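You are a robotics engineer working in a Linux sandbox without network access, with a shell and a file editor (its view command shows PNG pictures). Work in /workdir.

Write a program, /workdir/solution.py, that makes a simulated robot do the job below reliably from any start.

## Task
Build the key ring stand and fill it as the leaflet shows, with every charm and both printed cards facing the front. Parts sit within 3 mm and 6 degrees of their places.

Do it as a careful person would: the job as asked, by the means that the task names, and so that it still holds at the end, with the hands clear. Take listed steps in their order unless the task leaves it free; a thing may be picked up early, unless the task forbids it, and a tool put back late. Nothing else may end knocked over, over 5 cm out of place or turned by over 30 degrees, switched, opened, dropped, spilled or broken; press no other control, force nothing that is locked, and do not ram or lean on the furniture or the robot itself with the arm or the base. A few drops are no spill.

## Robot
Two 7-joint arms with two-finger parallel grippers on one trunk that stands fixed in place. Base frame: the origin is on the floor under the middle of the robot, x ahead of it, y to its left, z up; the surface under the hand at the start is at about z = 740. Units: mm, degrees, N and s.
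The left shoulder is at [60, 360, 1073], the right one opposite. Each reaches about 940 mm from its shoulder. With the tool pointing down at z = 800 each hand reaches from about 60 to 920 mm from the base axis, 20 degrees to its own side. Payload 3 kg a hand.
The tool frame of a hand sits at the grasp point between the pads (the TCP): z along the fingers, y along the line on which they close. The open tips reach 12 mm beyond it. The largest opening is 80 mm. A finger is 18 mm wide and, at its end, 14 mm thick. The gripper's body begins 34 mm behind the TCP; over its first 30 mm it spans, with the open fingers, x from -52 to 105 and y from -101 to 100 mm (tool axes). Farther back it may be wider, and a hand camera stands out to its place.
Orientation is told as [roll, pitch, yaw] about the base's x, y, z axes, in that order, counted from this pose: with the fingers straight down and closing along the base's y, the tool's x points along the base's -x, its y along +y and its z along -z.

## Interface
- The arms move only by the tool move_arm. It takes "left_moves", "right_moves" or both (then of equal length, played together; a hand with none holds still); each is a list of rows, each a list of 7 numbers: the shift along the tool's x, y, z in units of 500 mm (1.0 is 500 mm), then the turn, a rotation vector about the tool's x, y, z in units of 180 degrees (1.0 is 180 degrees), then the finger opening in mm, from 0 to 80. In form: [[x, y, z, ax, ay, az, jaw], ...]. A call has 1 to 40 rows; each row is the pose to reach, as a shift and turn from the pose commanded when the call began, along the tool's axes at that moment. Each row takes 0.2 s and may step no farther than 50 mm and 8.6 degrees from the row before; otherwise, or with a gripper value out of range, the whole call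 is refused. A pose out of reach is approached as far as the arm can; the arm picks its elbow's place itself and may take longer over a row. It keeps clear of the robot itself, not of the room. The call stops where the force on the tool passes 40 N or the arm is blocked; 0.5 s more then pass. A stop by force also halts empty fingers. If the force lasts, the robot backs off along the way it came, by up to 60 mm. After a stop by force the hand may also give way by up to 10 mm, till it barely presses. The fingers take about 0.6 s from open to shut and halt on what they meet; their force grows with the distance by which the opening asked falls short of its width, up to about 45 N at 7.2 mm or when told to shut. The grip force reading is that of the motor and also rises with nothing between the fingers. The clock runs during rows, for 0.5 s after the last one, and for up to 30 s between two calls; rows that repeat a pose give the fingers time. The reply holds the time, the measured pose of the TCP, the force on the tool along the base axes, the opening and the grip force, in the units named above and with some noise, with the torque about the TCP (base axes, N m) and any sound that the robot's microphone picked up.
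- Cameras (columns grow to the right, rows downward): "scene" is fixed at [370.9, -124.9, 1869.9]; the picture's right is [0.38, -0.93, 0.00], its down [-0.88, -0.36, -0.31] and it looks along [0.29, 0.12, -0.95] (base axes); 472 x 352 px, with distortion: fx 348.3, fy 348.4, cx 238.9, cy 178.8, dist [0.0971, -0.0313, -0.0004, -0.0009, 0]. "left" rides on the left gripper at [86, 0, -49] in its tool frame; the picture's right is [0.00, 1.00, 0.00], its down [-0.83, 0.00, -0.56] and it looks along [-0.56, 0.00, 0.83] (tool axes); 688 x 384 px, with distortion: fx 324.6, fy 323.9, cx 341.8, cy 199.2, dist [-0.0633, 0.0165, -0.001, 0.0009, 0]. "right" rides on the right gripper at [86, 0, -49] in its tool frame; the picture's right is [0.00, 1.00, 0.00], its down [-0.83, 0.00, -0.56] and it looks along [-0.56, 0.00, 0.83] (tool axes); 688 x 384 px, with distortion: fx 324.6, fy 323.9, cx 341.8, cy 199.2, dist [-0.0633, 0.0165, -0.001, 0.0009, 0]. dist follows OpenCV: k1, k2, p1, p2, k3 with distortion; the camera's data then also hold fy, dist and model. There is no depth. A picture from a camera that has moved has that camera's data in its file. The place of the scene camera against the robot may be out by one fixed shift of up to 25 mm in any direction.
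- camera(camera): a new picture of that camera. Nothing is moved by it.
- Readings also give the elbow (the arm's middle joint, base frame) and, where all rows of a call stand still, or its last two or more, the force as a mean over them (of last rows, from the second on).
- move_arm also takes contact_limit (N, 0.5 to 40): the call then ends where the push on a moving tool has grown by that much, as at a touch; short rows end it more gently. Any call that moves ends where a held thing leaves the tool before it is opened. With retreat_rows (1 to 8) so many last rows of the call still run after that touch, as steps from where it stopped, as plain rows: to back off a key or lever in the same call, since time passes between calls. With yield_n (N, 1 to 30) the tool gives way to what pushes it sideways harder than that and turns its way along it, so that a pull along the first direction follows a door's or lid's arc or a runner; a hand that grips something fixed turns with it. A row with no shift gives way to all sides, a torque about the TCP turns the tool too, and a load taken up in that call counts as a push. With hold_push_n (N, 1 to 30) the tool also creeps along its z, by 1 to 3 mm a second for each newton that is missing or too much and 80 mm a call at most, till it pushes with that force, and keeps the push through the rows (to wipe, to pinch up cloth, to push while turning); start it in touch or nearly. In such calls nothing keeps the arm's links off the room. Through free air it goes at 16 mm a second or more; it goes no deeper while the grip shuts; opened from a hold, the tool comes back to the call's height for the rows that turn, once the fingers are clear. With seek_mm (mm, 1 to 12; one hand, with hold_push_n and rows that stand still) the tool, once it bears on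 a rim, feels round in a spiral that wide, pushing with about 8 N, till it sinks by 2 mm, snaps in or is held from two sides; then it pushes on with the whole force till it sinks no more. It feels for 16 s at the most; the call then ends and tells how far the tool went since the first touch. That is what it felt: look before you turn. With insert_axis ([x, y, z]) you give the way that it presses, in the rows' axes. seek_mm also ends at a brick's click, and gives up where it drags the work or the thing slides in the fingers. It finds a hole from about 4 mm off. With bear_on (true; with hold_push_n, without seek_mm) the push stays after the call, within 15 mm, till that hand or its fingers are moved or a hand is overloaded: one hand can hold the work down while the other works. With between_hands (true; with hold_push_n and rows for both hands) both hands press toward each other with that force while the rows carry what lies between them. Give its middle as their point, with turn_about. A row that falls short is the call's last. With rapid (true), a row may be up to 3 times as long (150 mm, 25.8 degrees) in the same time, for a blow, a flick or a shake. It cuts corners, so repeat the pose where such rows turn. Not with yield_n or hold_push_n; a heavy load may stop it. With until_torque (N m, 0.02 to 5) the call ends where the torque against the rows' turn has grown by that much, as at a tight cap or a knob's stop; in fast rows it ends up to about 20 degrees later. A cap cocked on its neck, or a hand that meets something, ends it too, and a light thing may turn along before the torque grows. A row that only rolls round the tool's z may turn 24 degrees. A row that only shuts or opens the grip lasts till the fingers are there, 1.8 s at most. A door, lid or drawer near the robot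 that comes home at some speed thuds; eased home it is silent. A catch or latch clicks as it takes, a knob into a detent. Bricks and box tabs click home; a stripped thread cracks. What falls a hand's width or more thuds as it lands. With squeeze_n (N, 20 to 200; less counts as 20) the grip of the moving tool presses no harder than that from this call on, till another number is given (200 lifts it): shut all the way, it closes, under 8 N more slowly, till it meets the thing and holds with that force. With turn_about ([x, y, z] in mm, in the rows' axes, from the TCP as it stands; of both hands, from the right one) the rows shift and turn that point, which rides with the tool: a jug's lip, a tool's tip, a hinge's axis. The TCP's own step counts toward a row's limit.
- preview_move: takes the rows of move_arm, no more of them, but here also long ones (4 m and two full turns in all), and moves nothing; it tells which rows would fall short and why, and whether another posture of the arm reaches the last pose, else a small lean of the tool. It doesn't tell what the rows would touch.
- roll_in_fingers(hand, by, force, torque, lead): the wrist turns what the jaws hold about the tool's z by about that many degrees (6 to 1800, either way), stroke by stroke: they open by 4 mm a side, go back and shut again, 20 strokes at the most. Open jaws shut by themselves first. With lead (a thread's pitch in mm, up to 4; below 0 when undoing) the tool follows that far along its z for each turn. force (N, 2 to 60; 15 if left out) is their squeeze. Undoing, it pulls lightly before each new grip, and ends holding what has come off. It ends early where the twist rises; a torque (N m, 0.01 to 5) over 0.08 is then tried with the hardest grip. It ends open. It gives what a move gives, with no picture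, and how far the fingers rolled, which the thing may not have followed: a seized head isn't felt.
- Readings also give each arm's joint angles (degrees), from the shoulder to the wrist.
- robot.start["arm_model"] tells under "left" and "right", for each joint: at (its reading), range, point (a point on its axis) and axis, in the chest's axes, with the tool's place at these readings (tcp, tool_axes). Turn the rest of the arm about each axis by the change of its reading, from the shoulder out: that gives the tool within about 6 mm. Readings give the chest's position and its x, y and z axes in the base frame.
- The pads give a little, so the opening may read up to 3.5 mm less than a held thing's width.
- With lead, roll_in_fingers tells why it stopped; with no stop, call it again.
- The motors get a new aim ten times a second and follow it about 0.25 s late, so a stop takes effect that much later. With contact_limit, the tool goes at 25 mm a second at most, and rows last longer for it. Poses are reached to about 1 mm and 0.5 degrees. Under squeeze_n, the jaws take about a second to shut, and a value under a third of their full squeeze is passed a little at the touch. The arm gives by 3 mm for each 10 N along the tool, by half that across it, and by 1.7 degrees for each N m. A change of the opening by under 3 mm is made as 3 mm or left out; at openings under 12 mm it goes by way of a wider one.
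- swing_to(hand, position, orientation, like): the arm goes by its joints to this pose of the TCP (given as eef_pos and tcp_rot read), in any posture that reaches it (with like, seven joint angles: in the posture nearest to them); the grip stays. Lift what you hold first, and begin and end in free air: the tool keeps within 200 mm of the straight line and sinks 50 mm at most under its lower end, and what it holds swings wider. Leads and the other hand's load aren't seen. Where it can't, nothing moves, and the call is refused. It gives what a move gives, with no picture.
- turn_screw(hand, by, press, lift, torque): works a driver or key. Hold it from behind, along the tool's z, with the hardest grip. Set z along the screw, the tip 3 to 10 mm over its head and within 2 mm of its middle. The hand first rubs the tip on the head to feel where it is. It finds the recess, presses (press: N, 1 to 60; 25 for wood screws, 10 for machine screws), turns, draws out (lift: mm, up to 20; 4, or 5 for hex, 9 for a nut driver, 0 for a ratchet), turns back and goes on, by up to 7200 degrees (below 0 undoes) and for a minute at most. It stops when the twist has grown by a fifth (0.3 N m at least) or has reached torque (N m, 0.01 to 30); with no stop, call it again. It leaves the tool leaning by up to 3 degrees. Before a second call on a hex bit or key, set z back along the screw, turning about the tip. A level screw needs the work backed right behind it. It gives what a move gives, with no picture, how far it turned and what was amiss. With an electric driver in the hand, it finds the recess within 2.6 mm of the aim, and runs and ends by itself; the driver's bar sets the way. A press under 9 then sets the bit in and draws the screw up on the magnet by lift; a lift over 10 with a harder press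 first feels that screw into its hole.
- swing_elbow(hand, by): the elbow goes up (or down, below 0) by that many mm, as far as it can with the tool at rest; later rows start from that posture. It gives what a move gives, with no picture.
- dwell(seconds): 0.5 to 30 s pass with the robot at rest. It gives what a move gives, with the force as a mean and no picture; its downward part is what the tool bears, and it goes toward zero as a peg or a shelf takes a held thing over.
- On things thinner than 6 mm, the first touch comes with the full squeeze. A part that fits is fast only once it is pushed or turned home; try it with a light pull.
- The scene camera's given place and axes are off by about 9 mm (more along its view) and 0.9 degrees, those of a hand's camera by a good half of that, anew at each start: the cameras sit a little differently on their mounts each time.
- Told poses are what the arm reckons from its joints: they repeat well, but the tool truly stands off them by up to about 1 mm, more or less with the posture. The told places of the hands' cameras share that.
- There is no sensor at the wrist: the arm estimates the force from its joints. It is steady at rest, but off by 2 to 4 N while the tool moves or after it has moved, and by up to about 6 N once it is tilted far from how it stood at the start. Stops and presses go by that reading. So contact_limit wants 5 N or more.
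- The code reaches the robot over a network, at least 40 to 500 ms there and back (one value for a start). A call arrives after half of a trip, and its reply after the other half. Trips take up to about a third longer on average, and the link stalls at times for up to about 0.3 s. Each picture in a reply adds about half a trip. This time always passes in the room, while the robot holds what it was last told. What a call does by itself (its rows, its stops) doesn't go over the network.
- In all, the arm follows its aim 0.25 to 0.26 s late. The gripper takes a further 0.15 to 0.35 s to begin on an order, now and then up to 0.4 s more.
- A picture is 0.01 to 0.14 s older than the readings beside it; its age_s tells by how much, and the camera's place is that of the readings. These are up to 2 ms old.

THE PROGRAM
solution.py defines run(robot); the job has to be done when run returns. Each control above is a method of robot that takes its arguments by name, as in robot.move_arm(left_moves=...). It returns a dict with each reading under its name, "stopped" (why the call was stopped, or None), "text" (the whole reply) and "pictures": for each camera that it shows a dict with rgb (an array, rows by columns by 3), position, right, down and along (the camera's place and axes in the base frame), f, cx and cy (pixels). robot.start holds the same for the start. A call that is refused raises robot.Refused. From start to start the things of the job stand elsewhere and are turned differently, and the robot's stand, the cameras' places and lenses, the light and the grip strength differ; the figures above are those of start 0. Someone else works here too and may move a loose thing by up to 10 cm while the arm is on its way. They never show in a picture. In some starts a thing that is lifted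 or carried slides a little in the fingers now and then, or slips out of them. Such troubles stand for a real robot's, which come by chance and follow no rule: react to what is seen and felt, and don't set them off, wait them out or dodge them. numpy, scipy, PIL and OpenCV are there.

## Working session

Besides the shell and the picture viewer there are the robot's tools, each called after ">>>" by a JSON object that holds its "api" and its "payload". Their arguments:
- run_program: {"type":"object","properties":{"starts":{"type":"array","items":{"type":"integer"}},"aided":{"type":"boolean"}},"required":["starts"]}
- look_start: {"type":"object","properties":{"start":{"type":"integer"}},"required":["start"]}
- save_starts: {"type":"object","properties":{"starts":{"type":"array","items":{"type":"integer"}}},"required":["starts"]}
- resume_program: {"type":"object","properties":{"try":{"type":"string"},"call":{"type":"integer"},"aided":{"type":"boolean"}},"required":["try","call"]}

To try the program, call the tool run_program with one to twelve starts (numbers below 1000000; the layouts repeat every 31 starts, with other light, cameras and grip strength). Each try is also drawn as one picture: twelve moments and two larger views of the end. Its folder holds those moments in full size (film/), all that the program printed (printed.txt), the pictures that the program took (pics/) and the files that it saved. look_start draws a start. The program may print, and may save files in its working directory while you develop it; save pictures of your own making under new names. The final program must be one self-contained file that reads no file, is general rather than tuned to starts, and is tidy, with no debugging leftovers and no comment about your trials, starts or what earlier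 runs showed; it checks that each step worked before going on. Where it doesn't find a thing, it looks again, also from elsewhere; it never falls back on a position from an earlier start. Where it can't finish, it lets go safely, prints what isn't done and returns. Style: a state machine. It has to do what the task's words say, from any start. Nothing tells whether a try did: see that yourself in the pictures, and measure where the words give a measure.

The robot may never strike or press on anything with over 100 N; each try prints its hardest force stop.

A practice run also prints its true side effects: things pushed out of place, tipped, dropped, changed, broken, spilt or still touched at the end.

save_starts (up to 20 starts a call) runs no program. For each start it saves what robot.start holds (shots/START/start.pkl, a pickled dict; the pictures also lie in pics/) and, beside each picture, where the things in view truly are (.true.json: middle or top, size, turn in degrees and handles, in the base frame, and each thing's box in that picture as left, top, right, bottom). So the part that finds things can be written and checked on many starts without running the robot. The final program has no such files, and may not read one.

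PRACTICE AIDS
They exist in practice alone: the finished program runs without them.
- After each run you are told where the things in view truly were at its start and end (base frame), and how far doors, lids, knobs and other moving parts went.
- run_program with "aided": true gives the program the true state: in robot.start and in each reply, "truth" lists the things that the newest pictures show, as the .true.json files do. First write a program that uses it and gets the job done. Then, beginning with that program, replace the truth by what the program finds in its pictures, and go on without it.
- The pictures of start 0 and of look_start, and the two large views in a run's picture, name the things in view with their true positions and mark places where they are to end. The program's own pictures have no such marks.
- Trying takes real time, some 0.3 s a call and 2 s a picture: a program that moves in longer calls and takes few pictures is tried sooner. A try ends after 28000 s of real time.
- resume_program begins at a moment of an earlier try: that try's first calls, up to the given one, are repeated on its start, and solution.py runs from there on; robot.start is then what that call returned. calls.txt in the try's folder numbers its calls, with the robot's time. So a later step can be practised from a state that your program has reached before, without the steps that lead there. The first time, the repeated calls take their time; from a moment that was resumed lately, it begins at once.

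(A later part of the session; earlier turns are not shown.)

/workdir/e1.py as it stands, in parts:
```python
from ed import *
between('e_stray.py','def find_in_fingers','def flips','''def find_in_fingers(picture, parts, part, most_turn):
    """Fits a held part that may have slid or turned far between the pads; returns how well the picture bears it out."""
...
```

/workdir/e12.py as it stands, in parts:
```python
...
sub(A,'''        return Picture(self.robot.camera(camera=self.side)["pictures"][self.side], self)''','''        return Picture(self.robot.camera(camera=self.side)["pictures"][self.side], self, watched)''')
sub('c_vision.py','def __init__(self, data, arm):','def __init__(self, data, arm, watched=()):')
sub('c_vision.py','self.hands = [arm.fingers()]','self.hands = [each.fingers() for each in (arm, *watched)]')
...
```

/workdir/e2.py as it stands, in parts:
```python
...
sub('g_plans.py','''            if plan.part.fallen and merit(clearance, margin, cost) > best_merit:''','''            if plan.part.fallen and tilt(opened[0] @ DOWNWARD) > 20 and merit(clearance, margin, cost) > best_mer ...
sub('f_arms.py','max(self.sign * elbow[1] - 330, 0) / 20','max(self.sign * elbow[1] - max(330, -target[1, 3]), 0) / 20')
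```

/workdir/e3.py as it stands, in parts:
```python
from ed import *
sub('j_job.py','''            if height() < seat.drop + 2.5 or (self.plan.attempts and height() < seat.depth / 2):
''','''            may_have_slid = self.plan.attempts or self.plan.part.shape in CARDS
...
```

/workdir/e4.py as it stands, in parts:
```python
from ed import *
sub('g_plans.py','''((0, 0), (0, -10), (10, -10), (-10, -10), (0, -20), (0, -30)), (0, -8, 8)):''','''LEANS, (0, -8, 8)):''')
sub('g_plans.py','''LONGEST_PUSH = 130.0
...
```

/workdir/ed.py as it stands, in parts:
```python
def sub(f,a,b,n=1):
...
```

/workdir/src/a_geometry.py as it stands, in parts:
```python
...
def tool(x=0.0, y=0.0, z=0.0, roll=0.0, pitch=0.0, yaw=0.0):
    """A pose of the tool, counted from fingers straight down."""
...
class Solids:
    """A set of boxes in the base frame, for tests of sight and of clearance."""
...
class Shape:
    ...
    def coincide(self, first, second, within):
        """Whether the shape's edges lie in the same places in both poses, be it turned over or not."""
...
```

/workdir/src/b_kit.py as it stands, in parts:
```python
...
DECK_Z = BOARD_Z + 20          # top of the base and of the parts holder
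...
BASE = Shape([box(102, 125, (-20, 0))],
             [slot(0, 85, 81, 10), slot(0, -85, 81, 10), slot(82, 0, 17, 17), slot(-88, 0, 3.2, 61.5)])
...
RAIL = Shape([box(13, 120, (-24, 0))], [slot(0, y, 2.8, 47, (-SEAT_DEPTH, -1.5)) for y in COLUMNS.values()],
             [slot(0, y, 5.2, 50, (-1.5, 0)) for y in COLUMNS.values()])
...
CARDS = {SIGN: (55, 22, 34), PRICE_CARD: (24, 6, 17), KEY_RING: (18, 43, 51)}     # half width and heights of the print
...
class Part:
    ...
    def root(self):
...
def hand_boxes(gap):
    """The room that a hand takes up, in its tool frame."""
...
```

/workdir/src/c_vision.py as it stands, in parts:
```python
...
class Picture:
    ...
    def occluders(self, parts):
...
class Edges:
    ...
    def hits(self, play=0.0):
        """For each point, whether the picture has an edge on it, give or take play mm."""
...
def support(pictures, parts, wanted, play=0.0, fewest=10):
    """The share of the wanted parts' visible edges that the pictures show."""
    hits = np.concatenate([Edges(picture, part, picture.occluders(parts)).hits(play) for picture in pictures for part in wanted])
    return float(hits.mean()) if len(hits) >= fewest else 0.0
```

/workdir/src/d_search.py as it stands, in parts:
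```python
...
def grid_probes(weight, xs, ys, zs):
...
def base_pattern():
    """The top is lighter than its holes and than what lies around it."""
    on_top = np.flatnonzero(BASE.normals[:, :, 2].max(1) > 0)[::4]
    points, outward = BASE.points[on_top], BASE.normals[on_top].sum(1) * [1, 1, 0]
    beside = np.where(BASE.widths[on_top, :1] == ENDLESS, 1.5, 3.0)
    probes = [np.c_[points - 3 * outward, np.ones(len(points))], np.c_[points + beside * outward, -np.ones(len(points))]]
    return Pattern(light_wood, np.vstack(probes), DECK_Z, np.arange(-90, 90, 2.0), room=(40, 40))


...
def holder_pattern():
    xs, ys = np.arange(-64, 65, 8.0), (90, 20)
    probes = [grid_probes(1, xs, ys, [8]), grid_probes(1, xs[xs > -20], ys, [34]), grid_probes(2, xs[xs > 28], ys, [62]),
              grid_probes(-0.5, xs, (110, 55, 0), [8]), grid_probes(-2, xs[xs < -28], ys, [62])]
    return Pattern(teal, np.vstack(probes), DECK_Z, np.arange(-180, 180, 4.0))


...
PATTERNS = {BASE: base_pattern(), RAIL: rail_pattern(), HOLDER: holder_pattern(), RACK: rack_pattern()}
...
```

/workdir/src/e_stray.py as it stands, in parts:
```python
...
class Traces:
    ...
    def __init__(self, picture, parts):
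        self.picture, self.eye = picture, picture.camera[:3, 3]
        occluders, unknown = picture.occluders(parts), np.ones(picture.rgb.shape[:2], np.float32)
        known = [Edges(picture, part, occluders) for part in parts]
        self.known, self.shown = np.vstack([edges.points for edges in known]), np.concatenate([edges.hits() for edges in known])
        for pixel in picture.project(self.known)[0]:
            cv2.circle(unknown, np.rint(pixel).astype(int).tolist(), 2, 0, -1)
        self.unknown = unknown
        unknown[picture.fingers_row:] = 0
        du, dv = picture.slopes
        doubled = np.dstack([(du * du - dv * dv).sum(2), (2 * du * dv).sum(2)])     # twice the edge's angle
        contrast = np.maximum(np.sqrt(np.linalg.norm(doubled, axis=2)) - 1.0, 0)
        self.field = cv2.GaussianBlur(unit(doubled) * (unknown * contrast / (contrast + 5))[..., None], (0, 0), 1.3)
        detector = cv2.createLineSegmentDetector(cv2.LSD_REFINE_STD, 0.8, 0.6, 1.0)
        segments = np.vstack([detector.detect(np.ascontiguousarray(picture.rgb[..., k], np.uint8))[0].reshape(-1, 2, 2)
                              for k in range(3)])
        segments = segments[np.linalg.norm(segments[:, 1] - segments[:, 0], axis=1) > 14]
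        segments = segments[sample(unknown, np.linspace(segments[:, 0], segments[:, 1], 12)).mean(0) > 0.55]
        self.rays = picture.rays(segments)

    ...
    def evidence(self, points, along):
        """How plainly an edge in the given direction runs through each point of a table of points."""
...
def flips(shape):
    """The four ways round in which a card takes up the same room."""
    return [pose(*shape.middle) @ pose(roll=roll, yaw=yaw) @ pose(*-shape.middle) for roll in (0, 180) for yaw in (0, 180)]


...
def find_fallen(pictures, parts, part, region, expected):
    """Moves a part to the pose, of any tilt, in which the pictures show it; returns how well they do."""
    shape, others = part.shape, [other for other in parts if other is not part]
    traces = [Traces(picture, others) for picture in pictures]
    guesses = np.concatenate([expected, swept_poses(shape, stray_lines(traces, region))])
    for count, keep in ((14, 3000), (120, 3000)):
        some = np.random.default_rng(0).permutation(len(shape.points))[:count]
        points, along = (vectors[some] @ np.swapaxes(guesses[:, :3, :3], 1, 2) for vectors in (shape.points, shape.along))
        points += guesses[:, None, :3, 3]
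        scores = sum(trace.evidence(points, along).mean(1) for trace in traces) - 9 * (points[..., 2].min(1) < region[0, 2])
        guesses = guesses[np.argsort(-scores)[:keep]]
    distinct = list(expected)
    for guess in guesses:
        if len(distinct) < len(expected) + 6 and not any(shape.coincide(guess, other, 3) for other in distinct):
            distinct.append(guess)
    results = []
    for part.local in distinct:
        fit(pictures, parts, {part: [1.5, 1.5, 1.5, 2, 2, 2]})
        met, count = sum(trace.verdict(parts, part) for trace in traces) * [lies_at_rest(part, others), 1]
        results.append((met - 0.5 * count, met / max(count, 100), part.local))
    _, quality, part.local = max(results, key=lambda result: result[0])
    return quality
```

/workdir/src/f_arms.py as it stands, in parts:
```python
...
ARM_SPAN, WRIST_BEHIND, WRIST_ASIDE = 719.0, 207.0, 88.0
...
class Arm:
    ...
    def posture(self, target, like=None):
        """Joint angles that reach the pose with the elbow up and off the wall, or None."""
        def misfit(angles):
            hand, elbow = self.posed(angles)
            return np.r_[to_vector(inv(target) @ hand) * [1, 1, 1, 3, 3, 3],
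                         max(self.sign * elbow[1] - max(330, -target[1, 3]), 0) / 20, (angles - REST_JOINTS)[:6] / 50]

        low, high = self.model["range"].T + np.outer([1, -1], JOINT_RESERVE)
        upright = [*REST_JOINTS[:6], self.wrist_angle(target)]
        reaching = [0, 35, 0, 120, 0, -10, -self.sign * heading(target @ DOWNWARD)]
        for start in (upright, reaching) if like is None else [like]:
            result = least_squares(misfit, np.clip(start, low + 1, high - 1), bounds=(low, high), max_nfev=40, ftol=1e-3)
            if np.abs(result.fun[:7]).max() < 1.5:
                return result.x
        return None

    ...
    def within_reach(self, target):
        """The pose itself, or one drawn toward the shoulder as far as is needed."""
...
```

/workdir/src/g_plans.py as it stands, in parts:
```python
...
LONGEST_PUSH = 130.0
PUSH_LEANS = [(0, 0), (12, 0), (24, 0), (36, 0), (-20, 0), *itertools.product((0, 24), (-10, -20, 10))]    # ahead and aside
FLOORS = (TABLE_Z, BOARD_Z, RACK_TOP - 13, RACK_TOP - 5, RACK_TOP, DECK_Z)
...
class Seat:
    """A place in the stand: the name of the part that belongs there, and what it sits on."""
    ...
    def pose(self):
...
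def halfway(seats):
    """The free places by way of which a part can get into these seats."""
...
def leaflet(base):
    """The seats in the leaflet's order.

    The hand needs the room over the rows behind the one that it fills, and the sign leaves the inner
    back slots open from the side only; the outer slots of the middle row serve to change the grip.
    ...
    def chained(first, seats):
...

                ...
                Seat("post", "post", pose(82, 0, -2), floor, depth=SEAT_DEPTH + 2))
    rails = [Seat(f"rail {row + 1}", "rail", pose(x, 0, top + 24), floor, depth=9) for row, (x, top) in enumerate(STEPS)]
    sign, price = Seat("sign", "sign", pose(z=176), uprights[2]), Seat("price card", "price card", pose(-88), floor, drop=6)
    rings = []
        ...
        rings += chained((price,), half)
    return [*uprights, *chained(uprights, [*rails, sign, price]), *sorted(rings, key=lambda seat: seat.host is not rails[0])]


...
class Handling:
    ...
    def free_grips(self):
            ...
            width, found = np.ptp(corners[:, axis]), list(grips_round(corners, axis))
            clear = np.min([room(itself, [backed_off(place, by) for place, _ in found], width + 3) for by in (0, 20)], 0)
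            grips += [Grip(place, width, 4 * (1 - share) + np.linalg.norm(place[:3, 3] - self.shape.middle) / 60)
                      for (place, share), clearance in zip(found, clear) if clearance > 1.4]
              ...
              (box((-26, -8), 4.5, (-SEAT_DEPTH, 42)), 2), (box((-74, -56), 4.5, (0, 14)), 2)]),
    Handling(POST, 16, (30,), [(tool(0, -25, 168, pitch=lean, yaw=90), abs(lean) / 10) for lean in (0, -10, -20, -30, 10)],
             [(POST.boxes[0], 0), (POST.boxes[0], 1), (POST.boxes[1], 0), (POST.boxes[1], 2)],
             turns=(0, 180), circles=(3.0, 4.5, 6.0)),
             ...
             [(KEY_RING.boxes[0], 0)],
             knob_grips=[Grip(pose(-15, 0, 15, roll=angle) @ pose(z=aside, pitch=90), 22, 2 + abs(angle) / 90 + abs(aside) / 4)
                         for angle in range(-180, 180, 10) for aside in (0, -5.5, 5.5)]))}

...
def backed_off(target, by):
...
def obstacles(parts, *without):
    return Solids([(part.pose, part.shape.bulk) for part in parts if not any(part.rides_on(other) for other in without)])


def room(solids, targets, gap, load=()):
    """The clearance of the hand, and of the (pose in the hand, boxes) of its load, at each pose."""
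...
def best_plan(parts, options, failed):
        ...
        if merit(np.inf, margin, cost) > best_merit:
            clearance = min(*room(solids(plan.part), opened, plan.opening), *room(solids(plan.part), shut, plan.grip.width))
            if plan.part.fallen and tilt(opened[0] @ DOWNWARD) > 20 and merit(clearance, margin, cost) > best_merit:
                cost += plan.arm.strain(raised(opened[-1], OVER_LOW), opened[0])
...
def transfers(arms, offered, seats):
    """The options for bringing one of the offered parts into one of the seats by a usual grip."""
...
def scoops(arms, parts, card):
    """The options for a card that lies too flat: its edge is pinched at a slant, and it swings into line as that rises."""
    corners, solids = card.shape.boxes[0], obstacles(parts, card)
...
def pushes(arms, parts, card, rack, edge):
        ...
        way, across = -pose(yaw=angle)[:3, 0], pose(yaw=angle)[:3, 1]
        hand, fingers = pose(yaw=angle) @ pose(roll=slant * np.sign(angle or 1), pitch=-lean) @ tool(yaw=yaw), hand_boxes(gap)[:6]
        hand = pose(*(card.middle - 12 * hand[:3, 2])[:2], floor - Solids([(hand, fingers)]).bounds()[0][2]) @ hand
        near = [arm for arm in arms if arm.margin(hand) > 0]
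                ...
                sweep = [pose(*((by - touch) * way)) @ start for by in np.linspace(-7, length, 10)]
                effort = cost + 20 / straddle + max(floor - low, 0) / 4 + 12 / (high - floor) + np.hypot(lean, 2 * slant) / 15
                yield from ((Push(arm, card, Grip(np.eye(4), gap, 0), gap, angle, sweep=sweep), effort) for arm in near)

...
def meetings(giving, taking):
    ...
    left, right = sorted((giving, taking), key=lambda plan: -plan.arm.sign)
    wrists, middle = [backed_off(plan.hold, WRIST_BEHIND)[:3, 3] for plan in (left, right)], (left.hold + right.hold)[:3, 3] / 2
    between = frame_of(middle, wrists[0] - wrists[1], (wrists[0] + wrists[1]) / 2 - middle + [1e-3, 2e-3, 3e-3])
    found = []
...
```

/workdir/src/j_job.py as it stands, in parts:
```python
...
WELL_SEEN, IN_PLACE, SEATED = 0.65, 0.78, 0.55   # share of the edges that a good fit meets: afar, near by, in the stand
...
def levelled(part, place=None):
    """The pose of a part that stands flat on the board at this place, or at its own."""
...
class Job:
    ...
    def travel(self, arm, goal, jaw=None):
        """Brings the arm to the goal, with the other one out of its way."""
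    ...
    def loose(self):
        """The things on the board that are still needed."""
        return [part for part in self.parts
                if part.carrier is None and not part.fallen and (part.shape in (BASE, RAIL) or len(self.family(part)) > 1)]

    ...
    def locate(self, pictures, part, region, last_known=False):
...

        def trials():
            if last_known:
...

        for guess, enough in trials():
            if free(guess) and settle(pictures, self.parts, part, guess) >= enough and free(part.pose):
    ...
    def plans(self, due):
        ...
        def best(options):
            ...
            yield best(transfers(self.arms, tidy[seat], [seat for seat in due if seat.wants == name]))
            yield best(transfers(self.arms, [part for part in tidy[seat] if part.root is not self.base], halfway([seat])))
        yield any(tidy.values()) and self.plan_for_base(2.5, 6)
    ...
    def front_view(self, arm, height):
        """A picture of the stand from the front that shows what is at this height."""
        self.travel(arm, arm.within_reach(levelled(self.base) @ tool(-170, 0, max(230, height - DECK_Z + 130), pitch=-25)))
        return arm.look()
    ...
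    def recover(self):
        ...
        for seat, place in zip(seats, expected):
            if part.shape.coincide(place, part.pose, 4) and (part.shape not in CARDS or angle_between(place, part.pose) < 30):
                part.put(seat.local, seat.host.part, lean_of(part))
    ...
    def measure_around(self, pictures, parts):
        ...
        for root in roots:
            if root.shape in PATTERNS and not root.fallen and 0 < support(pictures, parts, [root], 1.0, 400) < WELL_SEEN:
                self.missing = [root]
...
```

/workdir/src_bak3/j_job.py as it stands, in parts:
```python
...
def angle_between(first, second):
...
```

```bash
cd /workdir && sed -n 64,65p src/d_search.py && sed -n 151,152p src/g_plans.py && sed -n 1,14p src/d_search.py && python - <<'E'
from ed import *
sub('c_vision.py','''picture.occluders(parts)).hits(play) for picture in pictures for part in wanted])''','''picture.occluders(parts)).hits(play)
                           for picture in pictures for part in wanted])''')
sub('d_search.py','''np.ones(len(points))], np.c_[points + beside * outward''','''np.ones(len(points))],
              np.c_[points + beside * outward''')
sub('d_search.py','''grid_probes(1, xs[xs > -20], ys, [34]), grid_probes(2, xs[xs > 28], ys, [62]),''','''grid_probes(1, xs[xs > -20], ys, [34]),
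              grid_probes(2, xs[xs > 28], ys, [62]),''')
sub('e_stray.py','''        self.known, self.shown = np.vstack([edges.points for edges in known]), np.concatenate([edges.hits() for edges in known])''','''        self.known = np.vstack([edges.points for edges in known])
        self.shown = np.concatenate([edges.hits() for edges in known])''')
sub('e_stray.py','''@ pose(*-shape.middle) for roll in (0, 180)''','''@ pose(*-shape.middle)
            for roll in (0, 180)''')
sub('e_stray.py','''np.swapaxes(guesses[:, :3, :3], 1, 2) for vectors in''','''np.swapaxes(guesses[:, :3, :3], 1, 2)
                         for vectors in''')
sub('e_stray.py','''        scores = sum(trace.evidence(points, along).mean(1) for trace in traces) - 9 * (points[..., 2].min(1) < region[0, 2])''','''        sunk = points[..., 2].min(1) < region[0, 2]
        scores = sum(trace.evidence(points, along).mean(1) for trace in traces) - 9 * sunk''')
sub('f_arms.py','''np.clip(start, low + 1, high - 1), bounds=(low, high), max_nfev''','''np.clip(start, low + 1, high - 1), bounds=(low, high),
                                   max_nfev''')
sub('g_plans.py','''(-20, 0), *itertools.product((0, 24), (-10, -20, 10))]    # ahead and aside''','''(-20, 0),     # of a pushing hand, ahead and aside
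              *itertools.product((0, 24), (-10, -20, 10))]''')
sub('g_plans.py','''floor, depth=9) for row, (x, top)''','''floor, depth=9)
             for row, (x, top)''')
sub('g_plans.py','''    sign, price = Seat("sign", "sign", pose(z=176), uprights[2]), Seat("price card", "price card", pose(-88), floor, drop=6)''','''    sign = Seat("sign", "sign", pose(z=176), uprights[2])
    price = Seat("price card", "price card", pose(-88), floor, drop=6)''')
sub('g_plans.py','''    return [*uprights, *chained(uprights, [*rails, sign, price]), *sorted(rings, key=lambda seat: seat.host is not rails[0])]''','''    rings.sort(key=lambda seat: seat.host is not rails[0])
    return [*uprights, *chained(uprights, [*rails, sign, price]), *rings]''')
sub('g_plans.py','''width + 3) for by in (0, 20)], 0)''','''width + 3)
                            for by in (0, 20)], 0)''')
sub('g_plans.py','''abs(lean) / 10) for lean in (0, -10, -20, -30, 10)],''','''abs(lean) / 10)
                               for lean in (0, -10, -20, -30, 10)],''')
sub('g_plans.py','''pitch=90), 22, 2 + abs(angle)''','''pitch=90), 22,
                              2 + abs(angle)''')
sub('g_plans.py','''    return Solids([(part.pose, part.shape.bulk) for part in parts if not any(part.rides_on''','''    return Solids([(part.pose, part.shape.bulk) for part in parts
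                   if not any(part.rides_on''')
sub('g_plans.py','''plan.opening), *room(solids(plan.part), shut''','''plan.opening),
                            *room(solids(plan.part), shut''')
sub('g_plans.py','''a card that lies too flat: its edge is pinched at a slant, and it swings into line as that rises.''','''a card that lies too flat: pinched at a slant, it swings into line as its edge rises.''')
sub('g_plans.py','''        hand, fingers = pose(yaw=angle) @ pose(roll=slant * np.sign(angle or 1), pitch=-lean) @ tool(yaw=yaw), hand_boxes(gap)[:6]
''','''        hand = pose(yaw=angle) @ pose(roll=slant * np.sign(angle or 1), pitch=-lean) @ tool(yaw=yaw)
        fingers = hand_boxes(gap)[:6]
''')
sub('g_plans.py','''                effort = cost + 20 / straddle + max(floor - low, 0) / 4 + 12 / (high - floor) + np.hypot(lean, 2 * slant) / 15
''','''                effort = cost + 20 / straddle + np.hypot(lean, 2 * slant) / 15
                effort += max(floor - low, 0) / 4 + 12 / (high - floor)
''')
sub('g_plans.py','''    wrists, middle = [backed_off(plan.hold, WRIST_BEHIND)[:3, 3] for plan in (left, right)], (left.hold + right.hold)[:3, 3] / 2
''','''    wrists = [backed_off(plan.hold, WRIST_BEHIND)[:3, 3] for plan in (left, right)]
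    middle = (left.hold + right.hold)[:3, 3] / 2
''')
sub('j_job.py','''        return [part for part in self.parts
                if part.carrier is None and not part.fallen and (part.shape in (BASE, RAIL)''','''        return [part for part in self.parts if part.carrier is None and not part.fallen
                and (part.shape in (BASE, RAIL)''')
sub('j_job.py','''            yield best(transfers(self.arms, [part for part in tidy[seat] if part.root is not self.base], halfway([seat])))''','''            outside = [part for part in tidy[seat] if part.root is not self.base]
            yield best(transfers(self.arms, outside, halfway([seat])))''')
sub('j_job.py','''        self.travel(arm, arm.within_reach(levelled(self.base) @ tool(-170, 0, max(230, height - DECK_Z + 130), pitch=-25)))''','''        view = levelled(self.base) @ tool(-170, 0, max(230, height - DECK_Z + 130), pitch=-25)
        self.travel(arm, arm.within_reach(view))''')
sub('j_job.py','''            if part.shape.coincide(place, part.pose, 4) and (part.shape not in CARDS or angle_between(place, part.pose) < 30):''','''            right_way_round = part.shape not in CARDS or angle_between(place, part.pose) < 30
            if part.shape.coincide(place, part.pose, 4) and right_way_round:''')
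sub('j_job.py','''            if root.shape in PATTERNS and not root.fallen and 0 < support(pictures, parts, [root], 1.0, 400) < WELL_SEEN:''','''            standing = root.shape in PATTERNS and not root.fallen
            if standing and 0 < support(pictures, parts, [root], 1.0, 400) < WELL_SEEN:''')
sub('j_job.py','def trials():','def guesses():');sub('j_job.py','in trials():','in guesses():')
E
awk 'length>120{print FILENAME":"FNR":"$0}' src/*.py; python mk.py && python -c "import solution" && python t15.py 3 | tail -1 | cut -c1-100
```

```text
    probes = [grid_probes(1, xs, ys, [8]), grid_probes(1, xs[xs > -20], ys, [34]), grid_probes(2, xs[xs > 28], ys, [62]),
              grid_probes(-0.5, xs, (110, 55, 0), [8]), grid_probes(-2, xs[xs < -28], ys, [62])]
             knob_grips=[Grip(pose(-15, 0, 15, roll=angle) @ pose(z=aside, pitch=90), 22, 2 + abs(angle) / 90 + abs(aside) / 4)
                         for angle in range(-180, 180, 10) for aside in (0, -5.5, 5.5)]))}
# ------------------------------------------------------------------- finding things on the table

KIT_AREA = np.array([[490.0, -560.0], [900.0, 520.0]])     # where the middle of a thing may lie


def ramp(values, start, end):
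    return np.clip((values - start) / (end - start), 0, 1)


def local_contrast(brightness, width, full):
    level = np.log(brightness + 10)
    return np.tanh((level - cv2.GaussianBlur(level, (0, 0), width)) / full)


  ops 27 worst room/margin [   2.81 -100.  ]
```

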